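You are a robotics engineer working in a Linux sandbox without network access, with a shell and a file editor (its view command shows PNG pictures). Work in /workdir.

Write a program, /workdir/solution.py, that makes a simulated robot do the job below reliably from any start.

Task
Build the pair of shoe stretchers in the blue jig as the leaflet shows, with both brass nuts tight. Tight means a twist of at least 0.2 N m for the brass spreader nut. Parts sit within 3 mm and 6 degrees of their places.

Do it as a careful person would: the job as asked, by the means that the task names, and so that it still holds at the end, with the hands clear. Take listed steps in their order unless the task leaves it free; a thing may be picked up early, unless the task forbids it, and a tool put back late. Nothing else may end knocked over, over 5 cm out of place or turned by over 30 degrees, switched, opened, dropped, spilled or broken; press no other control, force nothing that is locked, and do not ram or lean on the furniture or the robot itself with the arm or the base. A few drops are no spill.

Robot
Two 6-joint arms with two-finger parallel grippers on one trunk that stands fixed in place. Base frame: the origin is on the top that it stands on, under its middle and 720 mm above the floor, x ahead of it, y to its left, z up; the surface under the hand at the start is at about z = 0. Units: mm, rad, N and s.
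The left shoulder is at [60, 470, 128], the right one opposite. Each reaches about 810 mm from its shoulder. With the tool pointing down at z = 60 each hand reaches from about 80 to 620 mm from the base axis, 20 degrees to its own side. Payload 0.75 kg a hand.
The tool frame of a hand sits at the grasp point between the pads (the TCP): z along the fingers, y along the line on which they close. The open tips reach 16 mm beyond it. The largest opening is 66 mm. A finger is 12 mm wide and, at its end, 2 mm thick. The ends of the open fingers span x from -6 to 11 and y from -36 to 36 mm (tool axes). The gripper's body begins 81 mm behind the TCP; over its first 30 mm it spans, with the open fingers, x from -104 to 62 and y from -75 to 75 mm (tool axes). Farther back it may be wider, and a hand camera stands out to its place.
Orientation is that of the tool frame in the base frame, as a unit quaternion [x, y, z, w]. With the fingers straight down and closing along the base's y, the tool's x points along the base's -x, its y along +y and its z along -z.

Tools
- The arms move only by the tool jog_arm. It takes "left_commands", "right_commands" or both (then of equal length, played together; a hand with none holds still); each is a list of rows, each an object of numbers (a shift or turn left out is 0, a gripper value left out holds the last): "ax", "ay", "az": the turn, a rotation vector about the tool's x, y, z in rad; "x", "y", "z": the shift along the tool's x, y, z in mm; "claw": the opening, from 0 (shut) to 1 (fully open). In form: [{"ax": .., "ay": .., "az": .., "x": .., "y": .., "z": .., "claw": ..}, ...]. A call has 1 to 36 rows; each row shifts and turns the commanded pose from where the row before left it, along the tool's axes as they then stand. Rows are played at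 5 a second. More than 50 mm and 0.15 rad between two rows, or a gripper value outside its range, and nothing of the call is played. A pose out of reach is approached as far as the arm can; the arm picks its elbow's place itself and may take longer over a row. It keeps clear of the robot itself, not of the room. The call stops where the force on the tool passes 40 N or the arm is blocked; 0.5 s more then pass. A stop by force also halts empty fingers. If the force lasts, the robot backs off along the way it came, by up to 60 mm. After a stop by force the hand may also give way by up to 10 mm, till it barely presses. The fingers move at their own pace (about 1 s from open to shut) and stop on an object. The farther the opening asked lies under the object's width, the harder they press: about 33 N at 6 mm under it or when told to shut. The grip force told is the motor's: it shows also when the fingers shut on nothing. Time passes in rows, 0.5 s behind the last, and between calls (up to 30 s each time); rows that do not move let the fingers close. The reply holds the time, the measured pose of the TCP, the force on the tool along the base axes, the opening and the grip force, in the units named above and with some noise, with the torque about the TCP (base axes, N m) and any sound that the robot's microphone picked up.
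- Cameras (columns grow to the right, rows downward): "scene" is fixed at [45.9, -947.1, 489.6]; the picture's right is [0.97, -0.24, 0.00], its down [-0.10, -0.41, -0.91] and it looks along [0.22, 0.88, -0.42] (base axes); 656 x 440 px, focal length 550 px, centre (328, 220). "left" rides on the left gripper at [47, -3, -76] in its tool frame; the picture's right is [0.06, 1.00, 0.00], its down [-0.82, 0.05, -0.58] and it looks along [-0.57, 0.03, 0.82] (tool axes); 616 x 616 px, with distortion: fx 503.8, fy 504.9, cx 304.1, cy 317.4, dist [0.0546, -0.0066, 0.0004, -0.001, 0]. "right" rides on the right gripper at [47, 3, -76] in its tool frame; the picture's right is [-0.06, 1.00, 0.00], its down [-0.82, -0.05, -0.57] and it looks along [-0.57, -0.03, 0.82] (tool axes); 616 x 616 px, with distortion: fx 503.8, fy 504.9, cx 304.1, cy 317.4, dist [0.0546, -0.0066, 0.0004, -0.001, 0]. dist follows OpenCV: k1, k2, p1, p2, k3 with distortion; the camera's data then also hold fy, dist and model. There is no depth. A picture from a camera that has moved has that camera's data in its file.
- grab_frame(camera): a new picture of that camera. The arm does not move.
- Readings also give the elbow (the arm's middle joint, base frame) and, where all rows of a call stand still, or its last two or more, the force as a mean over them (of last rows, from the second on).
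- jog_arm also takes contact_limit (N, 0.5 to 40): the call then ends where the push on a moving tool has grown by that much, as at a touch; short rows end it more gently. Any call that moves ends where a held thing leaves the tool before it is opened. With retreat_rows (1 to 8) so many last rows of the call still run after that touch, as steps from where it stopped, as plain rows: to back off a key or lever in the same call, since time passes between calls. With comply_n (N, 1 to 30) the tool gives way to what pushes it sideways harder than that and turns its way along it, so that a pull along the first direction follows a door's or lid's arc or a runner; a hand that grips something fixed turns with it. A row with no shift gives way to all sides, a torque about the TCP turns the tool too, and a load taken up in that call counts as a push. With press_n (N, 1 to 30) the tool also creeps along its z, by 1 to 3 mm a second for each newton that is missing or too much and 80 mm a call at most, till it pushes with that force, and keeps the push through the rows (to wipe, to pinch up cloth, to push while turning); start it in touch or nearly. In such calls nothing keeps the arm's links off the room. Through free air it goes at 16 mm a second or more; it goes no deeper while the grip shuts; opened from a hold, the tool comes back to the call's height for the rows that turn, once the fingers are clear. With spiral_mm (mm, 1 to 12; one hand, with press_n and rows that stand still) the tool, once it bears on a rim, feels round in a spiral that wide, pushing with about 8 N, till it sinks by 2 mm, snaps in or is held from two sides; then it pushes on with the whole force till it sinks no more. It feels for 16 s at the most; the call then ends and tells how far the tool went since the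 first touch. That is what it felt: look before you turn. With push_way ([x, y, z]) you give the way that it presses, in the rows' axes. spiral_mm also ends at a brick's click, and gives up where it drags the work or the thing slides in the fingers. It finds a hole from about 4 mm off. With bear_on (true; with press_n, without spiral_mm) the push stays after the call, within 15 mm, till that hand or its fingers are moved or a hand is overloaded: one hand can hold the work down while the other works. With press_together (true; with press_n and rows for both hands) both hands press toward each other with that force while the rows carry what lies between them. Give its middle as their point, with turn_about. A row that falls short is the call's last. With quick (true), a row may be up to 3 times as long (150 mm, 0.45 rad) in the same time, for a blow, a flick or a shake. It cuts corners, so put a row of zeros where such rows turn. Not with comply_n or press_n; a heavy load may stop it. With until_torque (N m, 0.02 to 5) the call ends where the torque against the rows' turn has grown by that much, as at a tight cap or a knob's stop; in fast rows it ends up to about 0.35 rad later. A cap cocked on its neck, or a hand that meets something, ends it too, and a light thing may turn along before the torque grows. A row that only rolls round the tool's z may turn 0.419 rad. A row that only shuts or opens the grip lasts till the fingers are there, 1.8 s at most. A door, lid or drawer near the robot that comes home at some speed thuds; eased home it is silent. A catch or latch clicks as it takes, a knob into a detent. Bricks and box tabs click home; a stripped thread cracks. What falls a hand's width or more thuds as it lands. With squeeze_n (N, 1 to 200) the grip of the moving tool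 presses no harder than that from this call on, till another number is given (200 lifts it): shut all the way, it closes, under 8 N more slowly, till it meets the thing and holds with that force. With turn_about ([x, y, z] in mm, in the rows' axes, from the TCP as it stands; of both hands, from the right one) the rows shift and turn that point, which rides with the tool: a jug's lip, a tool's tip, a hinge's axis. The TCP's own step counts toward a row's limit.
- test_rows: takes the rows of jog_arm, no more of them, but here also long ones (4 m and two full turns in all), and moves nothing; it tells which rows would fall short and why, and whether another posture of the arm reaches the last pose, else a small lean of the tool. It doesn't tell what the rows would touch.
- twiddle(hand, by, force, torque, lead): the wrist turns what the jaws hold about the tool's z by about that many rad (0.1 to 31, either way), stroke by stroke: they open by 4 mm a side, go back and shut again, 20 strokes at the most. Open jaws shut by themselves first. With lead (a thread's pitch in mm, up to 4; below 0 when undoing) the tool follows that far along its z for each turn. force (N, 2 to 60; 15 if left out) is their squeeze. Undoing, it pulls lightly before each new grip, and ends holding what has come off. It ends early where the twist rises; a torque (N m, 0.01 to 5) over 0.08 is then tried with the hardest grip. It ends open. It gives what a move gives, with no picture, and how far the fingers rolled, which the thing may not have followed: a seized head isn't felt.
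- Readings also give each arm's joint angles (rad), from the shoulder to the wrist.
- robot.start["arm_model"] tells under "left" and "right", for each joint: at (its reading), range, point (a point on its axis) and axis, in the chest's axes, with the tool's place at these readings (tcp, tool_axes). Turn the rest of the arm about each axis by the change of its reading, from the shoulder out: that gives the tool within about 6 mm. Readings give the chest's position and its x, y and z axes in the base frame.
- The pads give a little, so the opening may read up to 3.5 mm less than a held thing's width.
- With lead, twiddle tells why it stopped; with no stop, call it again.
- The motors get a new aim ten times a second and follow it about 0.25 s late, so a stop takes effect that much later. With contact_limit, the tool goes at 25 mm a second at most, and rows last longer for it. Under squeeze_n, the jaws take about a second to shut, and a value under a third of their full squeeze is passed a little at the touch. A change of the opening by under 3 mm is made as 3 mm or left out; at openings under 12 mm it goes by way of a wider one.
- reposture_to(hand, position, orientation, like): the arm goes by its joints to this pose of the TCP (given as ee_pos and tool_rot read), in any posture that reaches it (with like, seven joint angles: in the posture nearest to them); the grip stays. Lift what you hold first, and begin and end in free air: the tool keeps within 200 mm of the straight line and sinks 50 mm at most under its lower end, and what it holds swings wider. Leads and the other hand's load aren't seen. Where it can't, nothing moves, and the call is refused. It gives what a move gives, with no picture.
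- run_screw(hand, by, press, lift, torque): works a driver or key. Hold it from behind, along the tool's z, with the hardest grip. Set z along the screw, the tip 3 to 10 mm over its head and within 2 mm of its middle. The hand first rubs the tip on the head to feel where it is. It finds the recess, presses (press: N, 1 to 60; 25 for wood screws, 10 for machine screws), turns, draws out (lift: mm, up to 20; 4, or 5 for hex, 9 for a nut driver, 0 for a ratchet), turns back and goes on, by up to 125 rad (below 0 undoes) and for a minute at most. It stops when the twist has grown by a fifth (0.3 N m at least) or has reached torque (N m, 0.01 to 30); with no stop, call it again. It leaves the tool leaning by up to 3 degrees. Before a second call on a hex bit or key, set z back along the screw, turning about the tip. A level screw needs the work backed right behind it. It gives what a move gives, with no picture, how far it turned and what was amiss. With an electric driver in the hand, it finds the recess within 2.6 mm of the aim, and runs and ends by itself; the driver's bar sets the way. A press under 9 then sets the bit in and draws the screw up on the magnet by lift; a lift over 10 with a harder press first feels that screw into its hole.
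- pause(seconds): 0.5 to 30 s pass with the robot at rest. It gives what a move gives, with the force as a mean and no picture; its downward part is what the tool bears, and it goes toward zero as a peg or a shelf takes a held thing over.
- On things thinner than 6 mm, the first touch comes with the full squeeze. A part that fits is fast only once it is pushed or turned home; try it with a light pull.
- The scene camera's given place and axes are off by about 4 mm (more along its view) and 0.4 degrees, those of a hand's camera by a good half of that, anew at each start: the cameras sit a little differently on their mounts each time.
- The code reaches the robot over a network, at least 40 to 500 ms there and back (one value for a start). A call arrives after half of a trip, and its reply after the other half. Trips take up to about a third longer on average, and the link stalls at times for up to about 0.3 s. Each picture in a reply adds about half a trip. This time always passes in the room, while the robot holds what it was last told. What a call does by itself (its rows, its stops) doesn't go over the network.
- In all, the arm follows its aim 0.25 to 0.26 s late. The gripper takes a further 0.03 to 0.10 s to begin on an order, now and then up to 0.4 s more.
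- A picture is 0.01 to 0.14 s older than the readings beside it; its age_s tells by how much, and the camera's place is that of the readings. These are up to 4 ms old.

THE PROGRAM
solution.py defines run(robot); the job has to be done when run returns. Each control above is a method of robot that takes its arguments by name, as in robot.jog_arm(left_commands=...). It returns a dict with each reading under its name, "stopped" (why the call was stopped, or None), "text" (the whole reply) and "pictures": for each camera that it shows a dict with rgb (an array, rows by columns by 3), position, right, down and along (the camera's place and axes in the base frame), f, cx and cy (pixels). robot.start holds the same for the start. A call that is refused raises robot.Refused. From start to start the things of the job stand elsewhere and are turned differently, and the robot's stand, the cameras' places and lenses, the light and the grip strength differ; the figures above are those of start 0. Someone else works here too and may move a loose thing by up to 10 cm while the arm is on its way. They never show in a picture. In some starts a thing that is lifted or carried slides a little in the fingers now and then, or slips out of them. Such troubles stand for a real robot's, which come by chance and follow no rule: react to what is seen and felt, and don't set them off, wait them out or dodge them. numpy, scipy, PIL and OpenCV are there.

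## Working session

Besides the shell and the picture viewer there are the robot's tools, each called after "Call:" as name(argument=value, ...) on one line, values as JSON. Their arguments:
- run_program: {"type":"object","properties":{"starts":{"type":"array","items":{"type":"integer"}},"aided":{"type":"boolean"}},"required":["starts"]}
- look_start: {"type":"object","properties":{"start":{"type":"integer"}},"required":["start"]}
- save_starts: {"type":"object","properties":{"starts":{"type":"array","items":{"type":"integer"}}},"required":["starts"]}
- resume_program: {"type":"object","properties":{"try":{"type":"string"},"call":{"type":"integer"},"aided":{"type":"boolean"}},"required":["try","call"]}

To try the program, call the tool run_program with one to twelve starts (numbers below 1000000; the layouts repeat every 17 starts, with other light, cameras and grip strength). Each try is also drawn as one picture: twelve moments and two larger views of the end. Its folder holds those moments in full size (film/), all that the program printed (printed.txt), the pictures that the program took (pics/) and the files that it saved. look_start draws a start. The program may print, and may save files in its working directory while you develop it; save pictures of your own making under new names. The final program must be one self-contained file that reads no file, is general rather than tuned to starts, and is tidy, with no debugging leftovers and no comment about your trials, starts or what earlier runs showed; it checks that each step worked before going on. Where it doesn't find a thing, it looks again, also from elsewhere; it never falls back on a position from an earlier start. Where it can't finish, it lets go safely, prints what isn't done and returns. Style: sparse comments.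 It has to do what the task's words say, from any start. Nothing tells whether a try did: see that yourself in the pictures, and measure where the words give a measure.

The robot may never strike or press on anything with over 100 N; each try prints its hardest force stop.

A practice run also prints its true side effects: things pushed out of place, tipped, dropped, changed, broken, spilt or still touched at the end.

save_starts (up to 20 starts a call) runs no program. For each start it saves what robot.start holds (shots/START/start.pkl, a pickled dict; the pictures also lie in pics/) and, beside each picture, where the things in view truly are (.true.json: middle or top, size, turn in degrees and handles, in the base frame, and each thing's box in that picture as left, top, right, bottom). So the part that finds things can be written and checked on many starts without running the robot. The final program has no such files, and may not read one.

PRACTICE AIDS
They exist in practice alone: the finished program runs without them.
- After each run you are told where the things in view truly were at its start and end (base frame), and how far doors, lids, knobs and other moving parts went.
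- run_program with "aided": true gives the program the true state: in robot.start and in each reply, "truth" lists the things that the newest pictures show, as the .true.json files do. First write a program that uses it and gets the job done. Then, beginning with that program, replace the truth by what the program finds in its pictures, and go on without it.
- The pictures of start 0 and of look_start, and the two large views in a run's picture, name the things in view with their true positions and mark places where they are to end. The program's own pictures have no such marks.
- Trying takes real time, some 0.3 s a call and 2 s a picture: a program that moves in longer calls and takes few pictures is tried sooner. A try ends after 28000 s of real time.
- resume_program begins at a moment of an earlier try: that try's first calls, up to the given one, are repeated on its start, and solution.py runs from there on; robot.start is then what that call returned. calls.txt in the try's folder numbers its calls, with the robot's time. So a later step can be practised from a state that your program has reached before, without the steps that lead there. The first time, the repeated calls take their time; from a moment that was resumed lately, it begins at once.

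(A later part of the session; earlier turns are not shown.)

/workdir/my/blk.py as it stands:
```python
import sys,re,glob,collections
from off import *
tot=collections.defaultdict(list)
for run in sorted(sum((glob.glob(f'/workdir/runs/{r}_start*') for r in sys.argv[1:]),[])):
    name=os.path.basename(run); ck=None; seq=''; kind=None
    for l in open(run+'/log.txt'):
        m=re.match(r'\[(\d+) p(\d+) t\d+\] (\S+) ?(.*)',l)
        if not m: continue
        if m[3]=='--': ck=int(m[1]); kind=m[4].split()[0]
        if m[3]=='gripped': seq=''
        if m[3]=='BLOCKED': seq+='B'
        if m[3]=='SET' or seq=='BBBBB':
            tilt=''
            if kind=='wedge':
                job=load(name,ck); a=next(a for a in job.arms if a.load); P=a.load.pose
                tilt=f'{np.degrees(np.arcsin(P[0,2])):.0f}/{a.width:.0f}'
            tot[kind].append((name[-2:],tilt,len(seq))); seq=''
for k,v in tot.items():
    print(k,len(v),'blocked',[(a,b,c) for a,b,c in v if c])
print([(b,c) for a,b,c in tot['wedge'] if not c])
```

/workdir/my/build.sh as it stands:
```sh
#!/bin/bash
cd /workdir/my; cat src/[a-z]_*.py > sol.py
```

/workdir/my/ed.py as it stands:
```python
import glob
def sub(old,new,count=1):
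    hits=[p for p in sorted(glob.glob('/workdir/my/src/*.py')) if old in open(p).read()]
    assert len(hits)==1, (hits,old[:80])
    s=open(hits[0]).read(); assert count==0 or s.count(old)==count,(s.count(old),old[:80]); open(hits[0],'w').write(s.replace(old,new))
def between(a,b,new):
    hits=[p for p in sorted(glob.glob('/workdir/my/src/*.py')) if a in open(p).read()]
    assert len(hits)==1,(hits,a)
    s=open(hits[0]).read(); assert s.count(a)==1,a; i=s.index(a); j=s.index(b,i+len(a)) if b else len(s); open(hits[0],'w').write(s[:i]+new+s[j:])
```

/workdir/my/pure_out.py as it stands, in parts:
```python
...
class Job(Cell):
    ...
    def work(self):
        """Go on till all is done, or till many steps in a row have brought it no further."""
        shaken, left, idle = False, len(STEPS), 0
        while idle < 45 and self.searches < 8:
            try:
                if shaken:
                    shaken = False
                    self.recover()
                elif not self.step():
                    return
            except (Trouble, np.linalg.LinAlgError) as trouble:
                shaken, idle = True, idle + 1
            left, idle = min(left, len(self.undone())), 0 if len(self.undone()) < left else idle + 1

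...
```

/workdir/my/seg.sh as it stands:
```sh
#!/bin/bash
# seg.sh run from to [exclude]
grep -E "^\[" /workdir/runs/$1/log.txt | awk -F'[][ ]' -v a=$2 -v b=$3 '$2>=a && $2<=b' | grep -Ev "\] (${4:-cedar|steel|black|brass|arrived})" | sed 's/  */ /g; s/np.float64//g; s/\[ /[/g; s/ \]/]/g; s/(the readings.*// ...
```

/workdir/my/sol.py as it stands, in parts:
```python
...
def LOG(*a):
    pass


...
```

```bash
cd /workdir/my; for r in ../runs/023_start*; do echo "== $r $(cat $r/printed.txt | head -c 200)"; grep -hE "TROUBLE|NUT|DONE|END|cpu|no plan|lumped|spine lost" $r/log.txt | sed 's/np.float64//g; s/  */ /g' | cut -c1-100; done; python3 blk.py 023
```

```text
== ../runs/023_start39 
[375 p115 t783] spine lost 0.0
[386 p117 t801] no plan 1 1.2 False
[731 p152 t1293] NUT 8 0.0 [(0.36828519671133736), (0.39637937490577335)] [(0.10923564202958855), (0
[1031 p169 t1632] NUT 8 0.0 [(0.39078114586673346), (0.35051912158619775)] [(0.15166457588411728), (
[1052 p178 t1683] DONE []
[1052 p178 t1683] cpu 175.359162696
== ../runs/023_start42 
[635 p135 t1092] NUT 7 0.0 [(0.3600149267688992), (0.3328489800905177)] [(0.09928220344600394), (0.1
[911 p153 t1449] NUT 8 0.0 [(0.2436900037088804), (0.3551081514985661)] [(0.14143096589234352), (0.0
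[932 p162 t1502] DONE []
[932 p162 t1502] cpu 136.860653335
== ../runs/023_start47 
[321 p104 t713] spine lost 0.44
[668 p142 t1209] NUT 7 0.0 [(0.31565973653628476), (0.38653954808917274)] [(0.09314929417380552), (0
[933 p158 t1558] NUT 7 0.0 [(0.29647322700202317), (0.25099411778078473)] [(0.11616915932420745), (0
[954 p167 t1606] DONE []
[954 p167 t1606] cpu 146.630767072
== ../runs/023_start48 
[677 p134 t1248] NUT 8 0.0 [(0.33569737130622557), (0.4065558008595406)] [(0.09359907070610815), (0.
[942 p151 t1594] NUT 7 0.0 [(0.409981576637341), (0.40846724013066915)] [(0.10505394785881099), (0.1
[963 p160 t1646] DONE []
[963 p160 t1646] cpu 135.892335287
== ../runs/023_start50 
[727 p140 t1437] NUT 7 0.0 [(0.4491160819342651), (0.42735901109015517)] [(0.10357386425746094), (0.
[985 p156 t1822] NUT 7 0.0 [(0.38486638092762204), (0.43870296881820764)] [(0.13734018016285862), (0
[1006 p165 t1877] DONE []
[1006 p165 t1877] cpu 141.636779573
== ../runs/023_start51 
[172 p67 t423] TROUBLE the right arm was stopped on its way
[678 p143 t1369] NUT 7 0.0 [(0.3644206636816859), (0.3262887836076589)] [(0.0944071834474926), (0.11
[945 p159 t1763] NUT 7 0.0 [(0.31952411410235104), (0.33164533595791734)] [(0.10625465614089545), (0
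[966 p168 t1820] DONE []
[966 p168 t1820] cpu 165.560973891
== ../runs/023_start55 
[741 p148 t1351] NUT 7 0.0 [(0.427013775212046), (0.415640394035678)] [(0.13056198217155676), (0.146
[1011 p164 t1688] NUT 7 0.0 [(0.36332987577151105), (0.3663480487032643)] [(0.11042263056340128), (0
[1032 p173 t1741] DONE []
[1032 p173 t1741] cpu 153.220961174
== ../runs/023_start56 
[260 p86 t576] TROUBLE the grip on the right toe half has failed
[410 p122 t894] no plan 1 1.2 False
[767 p157 t1439] NUT 7 0.0 [(0.298096270626013), (0.3967760488892129)] [(0.14211374827640735), (0.11
[1026 p173 t1775] NUT 7 0.0 [(0.2574849067123826), (0.31260464423557816)] [(0.10968495657500685), (0
[1047 p182 t1824] DONE []
[1047 p182 t1824] cpu 178.354034684
== ../runs/023_start58 
[383 p114 t806] spine lost 0.36
[715 p143 t1243] NUT 7 0.0 [(0.31186560780018013), (0.3597445892007547)] [(0.14127739102246853), (0.
[730 p147 t1277] TROUBLE the grip on the nut has failed
[1097 p206 t1791] NUT 7 0.0 [(0.3337320211750231), (0.3707361779248304)] [(0.08582837932091887), (0.
[1118 p215 t1842] DONE []
[1118 p215 t1842] cpu 166.672706264
== ../runs/023_start61 
[708 p142 t1339] NUT 7 0.0 [(0.29637814497041254), (0.35190206189076134)] [(0.08918190445954512), (0
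[996 p159 t1711] NUT 8 0.0 [(0.30512364517092616), (0.3524603545335021)] [(0.08432913470650123), (0.
[1017 p168 t1758] DONE []
[1017 p168 t1758] cpu 144.435617363
== ../runs/023_start64 
[703 p141 t1145] NUT 8 0.0 [(0.3865216727786882), (0.33621554292923334)] [(0.13467956602360528), (0.
[1051 p160 t1573] NUT 9 0.0 [(0.3246295561725179), (0.37703265766985145)] [(0.09437316776877931), (0
[1072 p169 t1630] DONE []
[1072 p169 t1630] cpu 148.196504856
== ../runs/023_start66 
[631 p133 t1160] NUT 7 0.0 [(0.2751797589993491), (0.3431225587616501)] [(0.12587393305760305), (0.0
[897 p149 t1519] NUT 7 0.0 [(0.30236426196086186), (0.3429542616624459)] [(0.08820961988327992), (0.
[918 p158 t1573] DONE []
[918 p158 t1573] cpu 134.360679458
spine 24 blocked [('47', '', 1), ('50', '', 3)]
left 24 blocked []
right 24 blocked []
heel 24 blocked []
wedge 24 blocked [('58', '-45/40', 1), ('61', '-0/30', 2)]
nut 24 blocked [('50', '', 2), ('55', '', 1)]
[('-45/40', 0), ('-1/30', 0), ('-0/30', 0), ('-30/30', 0), ('0/30', 0), ('-34/30', 0), ('1/30', 0), ('-30/30', 0), ('-0/30', 0), ('-31/30', 0), ('0/30', 0), ('-30/30', 0), ('-2/30', 0), ('-24/30', 0), ('-1/30', 0), ('-1/30', 0), ('-45/40', 0), ('-30/30', 0), ('-4/30', 0), ('-30/30', 0), ('1/30', 0), ('-29/30', 0)]
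```

View /workdir/runs/023_start58/film.png

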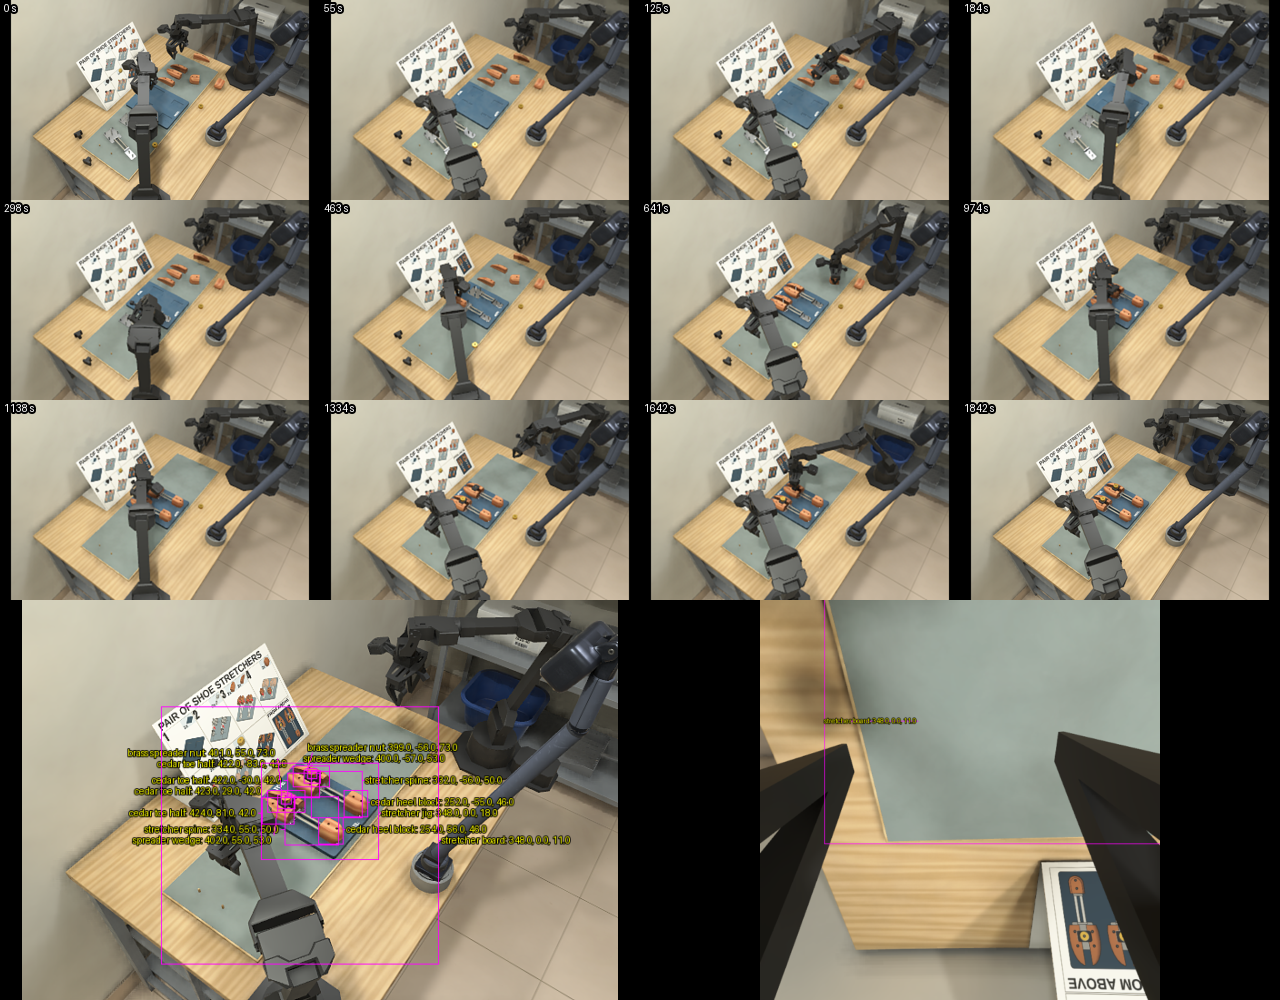

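```bash
cd /workdir/my; W=110 ./seg.sh 023_start47 895 933 'arrived|way|settle|plan|spine'; echo; W=150 ./seg.sh 023_start51 166 185 'arrived|way|cedar|steel|black|brass'
```

```text
[895 p157 t1514] twist 0.2 0.04 0 24.8 [0. -0.2]
[896 p157 t1515] twist 0.2 0.05 0 24.8 [-0.1 -0.2]
[897 p157 t1516] twist 0.2 0.03 0 24.8 [-0.1 -0.2]
[898 p157 t1517] twist 0.2 0.03 0 24.8 [-0.1 -0.2]
[899 p157 t1518] twist 0.2 0.03 0 24.8 [-0.1 -0.2]
[900 p157 t1518] twist 0.2 0.01 0 24.8 [-0.2 -0.2]
[901 p157 t1519] twist 0.2 -0.01 0 24.8 [-0.2 -0.1]
[902 p157 t1520] twist 0.2 -0.01 0 24.8 [-0.2 -0.1]
[903 p157 t1521] twist 0.2 -0.01 0 24.8 [-0.2 -0.1]
[904 p157 t1522] twist 0.2 0.01 0 24.8 [-0.2 -0.1]
[905 p157 t1523] twist 0.2 -0.03 0 24.8 [-0.2 0.]
[906 p157 t1524] twist 0.2 0.02 0 24.8 [-0.2 0.]
[907 p157 t1525] twist 0.2 -0.0 0 24.8 [-0.2 0.]
[908 p157 t1526] twist 0.2 0.03 0 24.8 [-0.2 -0.1]
[909 p157 t1527] twist 0.2 0.05 0 24.8 [-0.2 -0.1]
[910 p157 t1528] twist 0.2 0.09 0 24.8 [-0.2 -0.1]
[911 p157 t1529] twist 0.1 0.13 0 24.8 [-0.2 -0.1]
[912 p157 t1530] twist 0.1 0.17 0 24.8 [-0.2 -0.1]
[913 p157 t1530] twist 0.1 0.23 0 24.8 [-0.2 -0.]
[914 p157 t1531] twist 0.1 0.3 0 24.8 [-0.1 0.1]
[915 p157 t1532] twist 0.1 0.26 0 24.8 [-0.1 0.1]
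[916 p157 t1533] twist 0.1 0.16 0 24.8 [-0.1 -0.1]
[922 p158 t1543] nut 0.76 0.0 [-0.65 -1.03 -0.]
[926 p158 t1549] round nut [-0.32 -0.12 2.26]
[927 p158 t1551] straddle [-0.02 -0.51 1.78] 6.775823470574579 24.8
[929 p158 t1553] twist 0.1 0.25 0 24.8 [0.4 0.5]
[930 p158 t1554] twist 0.1 0.15 0 24.8 [0.4 0.6]
[933 p158 t1558] NUT 7 0.0 [(0.29647322700202317), (0.25099411778078473)] [(0.11616915932420745), (0.131775809

[167 p66 t409] settle 1 [-0.71 0.83 0.88]
[168 p66 t412] at grip [[0.33 0.22 0.26]]
[169 p66 t414] gripped 31.6 32.8
[171 p67 t416] load 0.93 [-0.14 0.15 0.15 -0.15 -0.26 0.03] 31.3
[171 p67 t416] -- left toe half 1
[171 p67 t416] plan left toe half 9.4 211 [(0, 1, 0), (80, 1, 0), (80, 0, 778), (1, 0, 778)]
[172 p67 t423] STOPPED jog_arm stopped in row 5 (right hand): the held thing left the tool; the commanded pose is now the measured one
[172 p67 t423] TROUBLE the right arm was stopped on its way
[182 p70 t444] review right toe half None [59.47 -167.01 27.41] 0.95 0.28 [-0.27 0.27 0.1 -0.92 0.13 0.08]
[182 p70 t444] review right toe half None [59.5 -301.78 27.8] 0.96 1.0 [-0.04 0.25 -0.12 -0.3 -0.11 -0.02]
[182 p70 t444] -- left toe half 1
[182 p70 t444] plan left toe half 9.9 265 [(0, 1, 487), (56, 1, 487), (56, 0, 83), (1, 0, 83)]
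[184 p71 t456] confirm left toe half 0.89 0.1 0.1 0
```

```bash
cd /workdir/my; W=170 ./seg.sh 023_start58 716 800 'arrived|way|settle|trace|review.*(toe|heel|wedge)' | head -70; echo;  W=150 ./seg.sh 023_start56 250 262 'arrived|way'
```

```text
[721 p146 t1253] review nut 1 [52.63 55.63 73.3] 0.89 0.6 [-0. -0.02 0.37 -0.2 0.33 -0.31]
[721 p146 t1253] -- nut -1
[721 p146 t1253] plan nut 0.5 60 [(0, 1, 0), (1, 1, 0)]
[724 p147 t1266] confirm nut 0.8 0.0 0.0 0
[729 p147 t1275] at grip [[1.05 -0.04 0.59]]
[730 p147 t1277] gripped 0.0 25.4
[730 p147 t1277] TROUBLE the grip on the nut has failed
[740 p150 t1296] review nut None [-192.86 -128.04 7.1] 0.06 1.0 [0.03 -0.18 0.4 -0.71 -3.68 0.19]
[740 p150 t1296] instead 0.0 None
[746 p153 t1308] brass [-208.84 -48.05 7.7] 0.3 0.49 nut

[254 p85 t562] SET left toe half -1 0.98 0.98 [-0.03 0.27 -0.] [-0.09 0.23 0.1 -0.13 0.17 -0.44]
[254 p85 t562] spine 0.84 [-0.31 0.3 -0.05 0.01 -0. 0.02] [0. 0. 0.]
[254 p85 t562] -- right toe half 1
[254 p85 t562] plan right toe half 4.1 44 [(0, 1, 83), (1, 1, 83)]
[254 p85 t562] plan right toe half 4.1 68 [(0, 1, 83), (1, 1, 83)]
[256 p86 t568] confirm right toe half 0.97 0.1 0.1 0
[258 p86 t572] settle 1 [-0.04 0.04 0.23]
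[259 p86 t574] at grip [[1.24 -1.14 1.02]]
[260 p86 t576] gripped 0.0 32.8
[260 p86 t576] TROUBLE the grip on the right toe half has failed
```

```bash
cd /workdir/my; W=170 ./seg.sh 023_start58 746 830 'arrived|way|settle|trace|review.*(toe|heel|wedge)' | head -30; echo; W=150 ./seg.sh 023_start50 60 150 'arrived|way|cedar|black|brass|settle' | head -70
```

```text
[746 p153 t1308] brass [-208.84 -48.05 7.7] 0.3 0.49 nut
[828 p193 t1455] review nut 1 [52.64 55.48 73.67] 0.62 0.83 [0.01 0.29 0.04 -0.26 -0.09 0.49]
[828 p193 t1455] instead 0.51 ('nut', array([52.73, 55.81, 73.76]))
[828 p193 t1455] brass [-204. -48. 7.7] 0.49 0.83 nut
[828 p193 t1455] found 12 [('nut', [-204.0, -49.0, 6.0])]
[828 p193 t1455] -- nut -1
[828 p193 t1455] plan nut 0.7 74 [(0, 1, 193), (1, 1, 193)]

[97 p46 t209] steel [-28. 164. 18.] 0.92 0.8 spine
[97 p46 t209] steel [68. 268. 18.] 0.9 0.83 spine
[97 p46 t209] steel [84. 396. 28.] 0.67 0.0 None
[97 p46 t209] steel [144. 364. 39.] 0.65 0.0 None
[97 p46 t209] found 12 [('heel block', [-98.0, -416.0, 33.0]), ('heel block', [-103.0, -151.0, 32.0]), ('left toe half', [48.0, -455.0, 23.0]), ('righ
[97 p46 t209] -- spine 1
[97 p46 t209] plan spine 0.4 12 [(0, 0, 269), (1, 0, 269)]
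[97 p46 t209] plan spine 0.4 10 [(0, 0, 269), (1, 0, 269)]
[99 p47 t248] confirm spine 0.81 0.4 0.1 0
[103 p47 t258] at grip [[1.26 0.7 -0.12]]
[104 p47 t259] gripped 25.4 26.1
[106 p48 t261] load 0.72 [-0.41 -0.15 0.72 -0.32 -0.59 0.03] 25.4
[106 p48 t261] -- spine 1
[106 p48 t261] plan spine 0.4 2 [(0, 0, 0), (1, 0, 0)]
[108 p49 t266] load 0.63 [-0.04 0.02 -0.02 -0.04 0.12 0.02] 25.4
[108 p49 t266] miss [-2.86 -0.18 43.82 -2.87 0.21 45.96] slack [0.2 0.18 -0.]
[112 p50 t275] load 0.7 [0.19 0.03 0.09 0.03 -0.14 0.04] 25.4
[112 p50 t275] miss [0.64 -0.27 -0.78 0.64 0.28 0.51] slack [0.06 0. -0.04]
[114 p50 t280] down [0.89 -0.04 0.53]
[119 p51 t286] SET spine 1 0.71 0.72 [0.31 -0.22 -0.04] [-0.01 -0.19 0.77 0.16 0.04 -0.05]
[125 p54 t302] review spine 1 [-15.11 54.66 50.5] 0.73 0.87 [0.29 -0.28 -0.43 0.18 0.06 0.09]
[125 p54 t302] review spine None [34.6 172.55 40.32] 0.82 0.53 [0.13 -0.11 -0.62 0.21 0.03 0.02]
[125 p54 t302] -- spine -1
[125 p54 t302] plan spine 3.0 24 [(0, 0, 268), (1, 0, 268)]
[127 p55 t308] confirm spine 0.76 0.2 0.1 0
[131 p55 t318] at grip [[0.06 0.07 -0.84]]
[132 p55 t320] gripped 25.4 26.1
[134 p56 t322] load 0.77 [0.38 -0.3 -0.18 -0.18 -0.15 -0.09] 25.4
[134 p56 t322] -- spine -1
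[134 p56 t322] plan spine 2.8 2 [(0, 0, 0), (1, 0, 0)]
[136 p57 t331] load 0.76 [-0.13 0.07 -0.04 0.6 -0.07 0.33] 25.4
[136 p57 t331] miss [1.19 1.75 46.84 1.17 3.09 49.35] slack [0. 0.05 0.48]
[141 p58 t343] load 0.76 [-0.07 0.07 -0.03 0.53 -0.03 0.26] 25.4
[141 p58 t343] miss [0.97 -1.36 -1.6 0.97 -0.92 -1.2] slack [-0.06 0.14 0.49]
[147 p59 t358] load 0.75 [-0.04 0.07 -0.01 0.53 -0.03 0.25] 25.4
[147 p59 t358] miss [0.19 -1.11 0.24 0.19 -2.1 0.39] slack [-0.05 0.07 0.1]
```

```bash
cd /workdir/my; W=170 ./seg.sh 023_start39 366 440 'arrived|way|settle|trace|review.*(toe|heel)' | head -60
```

```text
[366 p113 t766] confirm wedge 0.79 0.4 0.0 0
[370 p113 t773] at grip [[0.62 1.27 0.26]]
[371 p113 t775] gripped 39.0 40.0
[373 p114 t777] load 0.81 [-0. -0.01 0.38 0.23 0.4 0.17] 39.0
[373 p114 t777] -- wedge 1
[373 p114 t777] plan wedge 5.5 2 [(0, 0, 0), (1, 0, 0)]
[375 p115 t783] load 0.85 [0.03 0.01 0.02 -0.04 -0.09 0.09] 39.0
[375 p115 t783] spine lost 0.0
[375 p115 t783] miss [0.14 8.74 49.37] slack [-0. 0. 0.]
[379 p116 t791] load 0.85 [0.04 -0.02 0.03 0.11 -0.09 0.28] 39.0
[379 p116 t791] spine 0.77 [-0.21 0.42 -0. 0. 0. 0.42] [0. 0. 0.]
[379 p116 t791] miss [0.32 0.15 -0.16] slack [0.03 0.07 0.07]
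[380 p116 t793] down [0.15 0.52 31.63]
[381 p116 t796] home [0.27 -0.59 0.34]
[386 p117 t801] SET wedge 1 0.89 0.91 [0.52 -0.09 -0.] [0.59 -0.09 -0.07 -0.01 0.29 0.62]
[386 p117 t801] spine 0.7 [-0.6 0.2 -0.01 0.01 0.01 0.2] [-0.7 -0.04 -0.]
[386 p117 t801] -- wedge -1
[386 p117 t801] no plan 1 1.2 False
[386 p117 t801] plan wedge 25.2 57 [(0, 0, 450), (292, 0, 450), (292, 0, 583), (2, 0, 583)]
[388 p118 t806] confirm wedge 0.74 1.3 0.1 0
[392 p118 t815] at grip [[0.75 0.51 0.82]]
[393 p118 t816] gripped 39.0 40.0
[395 p119 t818] slid 0.84 0.88 [-0.34 0.12 0.63 -0.24 -0.27 -0.28]
[395 p119 t818] load 0.88 [-1.03 0.16 1.12 -0.11 0.35 0.13] 39.0
[395 p119 t818] -- wedge -1
[395 p119 t818] plan wedge 17.5 57 [(0, 0, 0), (292, 0, 0), (292, 0, 584), (2, 0, 584)]
[397 p120 t825] load 0.85 [0.01 0.09 -0.01 -0.13 -0.37 0.01] 39.0
[399 p120 t830] put [0.58 0.52 -0.51]
[404 p121 t835] rests 0.84 ((0.9710502991263898), (0.003705030382817384))
[404 p121 t835] -- wedge -1
[404 p121 t835] plan wedge 10.0 41 [(0, 0, 583), (2, 0, 583)]
[406 p122 t844] confirm wedge 0.81 0.3 0.3 0
[409 p122 t849] at grip [[0.15 -0.48 -0.26]]
[410 p122 t851] gripped 39.0 40.0
[412 p123 t852] load 0.87 [-0.02 0.16 -0.29 -0.57 0.04 -0.24] 39.0
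[412 p123 t852] -- wedge -1
[412 p123 t852] plan wedge 8.9 81 [(0, 0, 0), (8, 0, 0), (8, 1, 242), (2, 1, 242)]
[414 p124 t860] load 0.82 [0.01 -0.02 -0. 0.19 -0.19 -0.01] 39.0
[417 p124 t867] put [0.72 -0.51 0.35]
[422 p125 t873] rests 0.94 ((2.0225862954643365), (0.002385350606769535))
[422 p125 t873] -- wedge -1
[422 p125 t873] plan wedge 1.5 44 [(0, 1, 241), (2, 1, 241)]
[426 p126 t889] confirm wedge 0.71 0.3 0.0 0
[430 p126 t896] at grip [[0.7 -0.21 -0.27]]
[431 p126 t898] gripped 29.2 30.0
[433 p127 t900] load 0.73 [-0.21 0.07 0.09 0.11 1.15 -0.32] 29.2
[433 p127 t900] -- wedge -1
[433 p127 t900] plan wedge 2.4 3 [(0, 1, 0), (2, 1, 0)]
[436 p128 t911] load 0.87 [-0.04 -0.07 -0.02 -0.2 -0.18 -0.06] 29.2
[436 p128 t911] spine 0.82 [-0.05 0.28 0.03 -0.04 -0.02 -0.] [-0.18 0.29 0.]
[436 p128 t911] miss [-4.22 -2.26 48.51] slack [0.06 0.05 -0.05]
```

```bash
cd /workdir/my; cat > e15.py <<'EOF'
from ed import *
sub("except (Trouble, np.linalg.LinAlgError) as trouble:\n                LOG('TROUBLE', trouble)","except (Trouble, ValueError):\n                LOG('TROUBLE', __import__('sys').exc_info()[1])")
EOF
python3 e15.py; ./build.sh; python3 pure.py; awk 'length>120 {print FILENAME": "FNR": "length": "$0}' pure_out.py | cut -c1-190
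```

```text
2059 lines; longer than 130: 5 max 138
pure_out.py: 644: 121:         """Note the tint and the distance of known things in the picture. What lies beyond the table counts as hidden."""
pure_out.py: 744: 121:                 best = np.unravel_index((darkness * np.exp(-0.7 * (norm(offsets) / span) ** 2)).argmax(), darkness.shape)
pure_out.py: 764: 134:                 found = np.c_[points, normals, np.column_stack(view.nearest_edges(pixels, normals, span, mask)), np.ones(len(points))]
pure_out.py: 835: 121:     """A sort of part. Its holds are (closing axis, width, depths of the fingertips, {place: how little it is liked})."""
pure_out.py: 838: 121:         self.name, self.shape, self.tint, self.fair, self.weight_at = name, shape, tint, fair, np.array(weight_at, float)
pure_out.py: 849: 128:             for (place, cost), depth, angle, flip in itertools.product(places.items(), depths, degrees(0, 345, 15), (0, np.pi)):
pure_out.py: 898: 122: SPINE = Kind('spine', spine_shape(), 'steel', 0.66, (121, 0, 9), shift(-118.3, 0, POCKET_FLOOR), JIG_TOP - POCKET_FLOOR, [
pure_out.py: 1051: 124:             total += (area * sample(evidence, (points[..., :2] * (view.focal / depth)[..., None] + view.centre) / 2)).sum(1)
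pure_out.py: 1104: 121:                 attitudes = [exp6(np.c_[np.zeros((100, 3)), random.normal(0, 0.05 if kind is SPINE else 0.22, (100, 3))])
pure_out.py: 1118: 121:                 best = max(best, (score - 0.02 * sunk(kind, pose, blockers), Part(kind, pose)), key=lambda pair: pair[0])
pure_out.py: 1237: 137:                                            if (np.abs(part.place - (low + high) / 2) < (high - low) / 2 + part.shape.radius + 30).all()])
pure_out.py: 1351: 121:         q, cameras = self.viewpoints(arm, places[self.random.permutation(len(places))[:70]], (310,), degrees(10, 35, 12))
pure_out.py: 1386: 125:     """For each pose of a part, arm and grip, how awkward the arm's posture is. The first pose may be on the board's edge."""
pure_out.py: 1419: 125:     cells = ((np.vstack([PEGS.surface] + [other.points for other in cell.others(part)])[:, :2] - origin) / cell_size).round()
pure_out.py: 1432: 129:         i, (way, lean, lift) = cell.random.integers(len(poses), size=500), cell.random.random((3, 500)) * [[2 * np.pi], [1], [8]]
pure_out.py: 1435: 137:         poses, cost = pivots @ turn(Z, way) @ turn(X, lean) @ turn(Z, -way) @ inv(pivots) @ poses[i], cost[i] + 12 * lean ** 2 + lift / 5
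pure_out.py: 1447: 122:         grips, widths, dislike = np.r_[inv(holder.load.pose)[None], grips], np.r_[holder.width, widths], np.r_[0, dislike]
pure_out.py: 1493: 130:             needed = least_gap if node == 0 or holder and g == 0 and (node >= first or aside) else 0 if holder and g == 0 else 1.2
pure_out.py: 1569: 122:         part.pose = in_pocket(part.pose, station) if part.kind is SPINE else shift(z=lift) @ self.goal(part.kind, station)
pure_out.py: 1678: 122:         cost = 0.02 * norm(cameras[:, :3, 3] - place) + 15 * np.maximum(0.85 - ways[:, 2], 0) + self.random.random(len(q))
pure_out.py: 1710: 127:         pose, score = refine(laden_spine(tuple(part.kind for part in riders)), spine.pose, [view], blockers, SEATED, (6, 4, 3))
pure_out.py: 1714: 138:             top, blockers = apply(pose, STUD.hull.max(0) - (3, 3, 0)), blockers + [(part.shape, pose @ part.kind.seat) for part in riders]
pure_out.py: 1749: 123:         poses = pivot @ make(np.c_[x, 0 * x, z]) @ turn(Y, angle * min(1.8 / part.shape.radius, 0.05)) @ inv(pivot) @ known
pure_out.py: 1750: 131:         slid = [fit(guess, IN_HAND, 9) for _, guess in distinct(part.kind, view.contour(part.shape, known, poses), poses, 12, 2.5)]
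pure_out.py: 1751: 128:         other, better = max(slid + [fit(pose, IN_HAND, 9)], key=lambda option: option[1] - 0.004 * max(change(pose, option[0])))
pure_out.py: 1900: 122:         """Turn the nut by an angle, or till it stops the fingers or they begin to slip. Gives the angle and the twist."""
pure_out.py: 1911: 127:             if twists[-1] > TIGHT or sum(twist > 0.17 for twist in twists) > 5 or slipping or wander > 3 or arm.opening < 22.5:
pure_out.py: 1946: 127:         for these, where, least_gap, askew in ((parts, goals, 1.2, False), (parts, goals, -1, False), (parts, None, 1.2, True),
pure_out.py: 1947: 125:                                                (near, None, 1.2, False), (parts, goals, -4, False), (parts, None, -4, True)):
pure_out.py: 1985: 125:             if dropped or norm(arm.lag) > 12 or self.clearance(arm.tool(), arm.opening, arm.load) < (29 if arm.load else 12):
```

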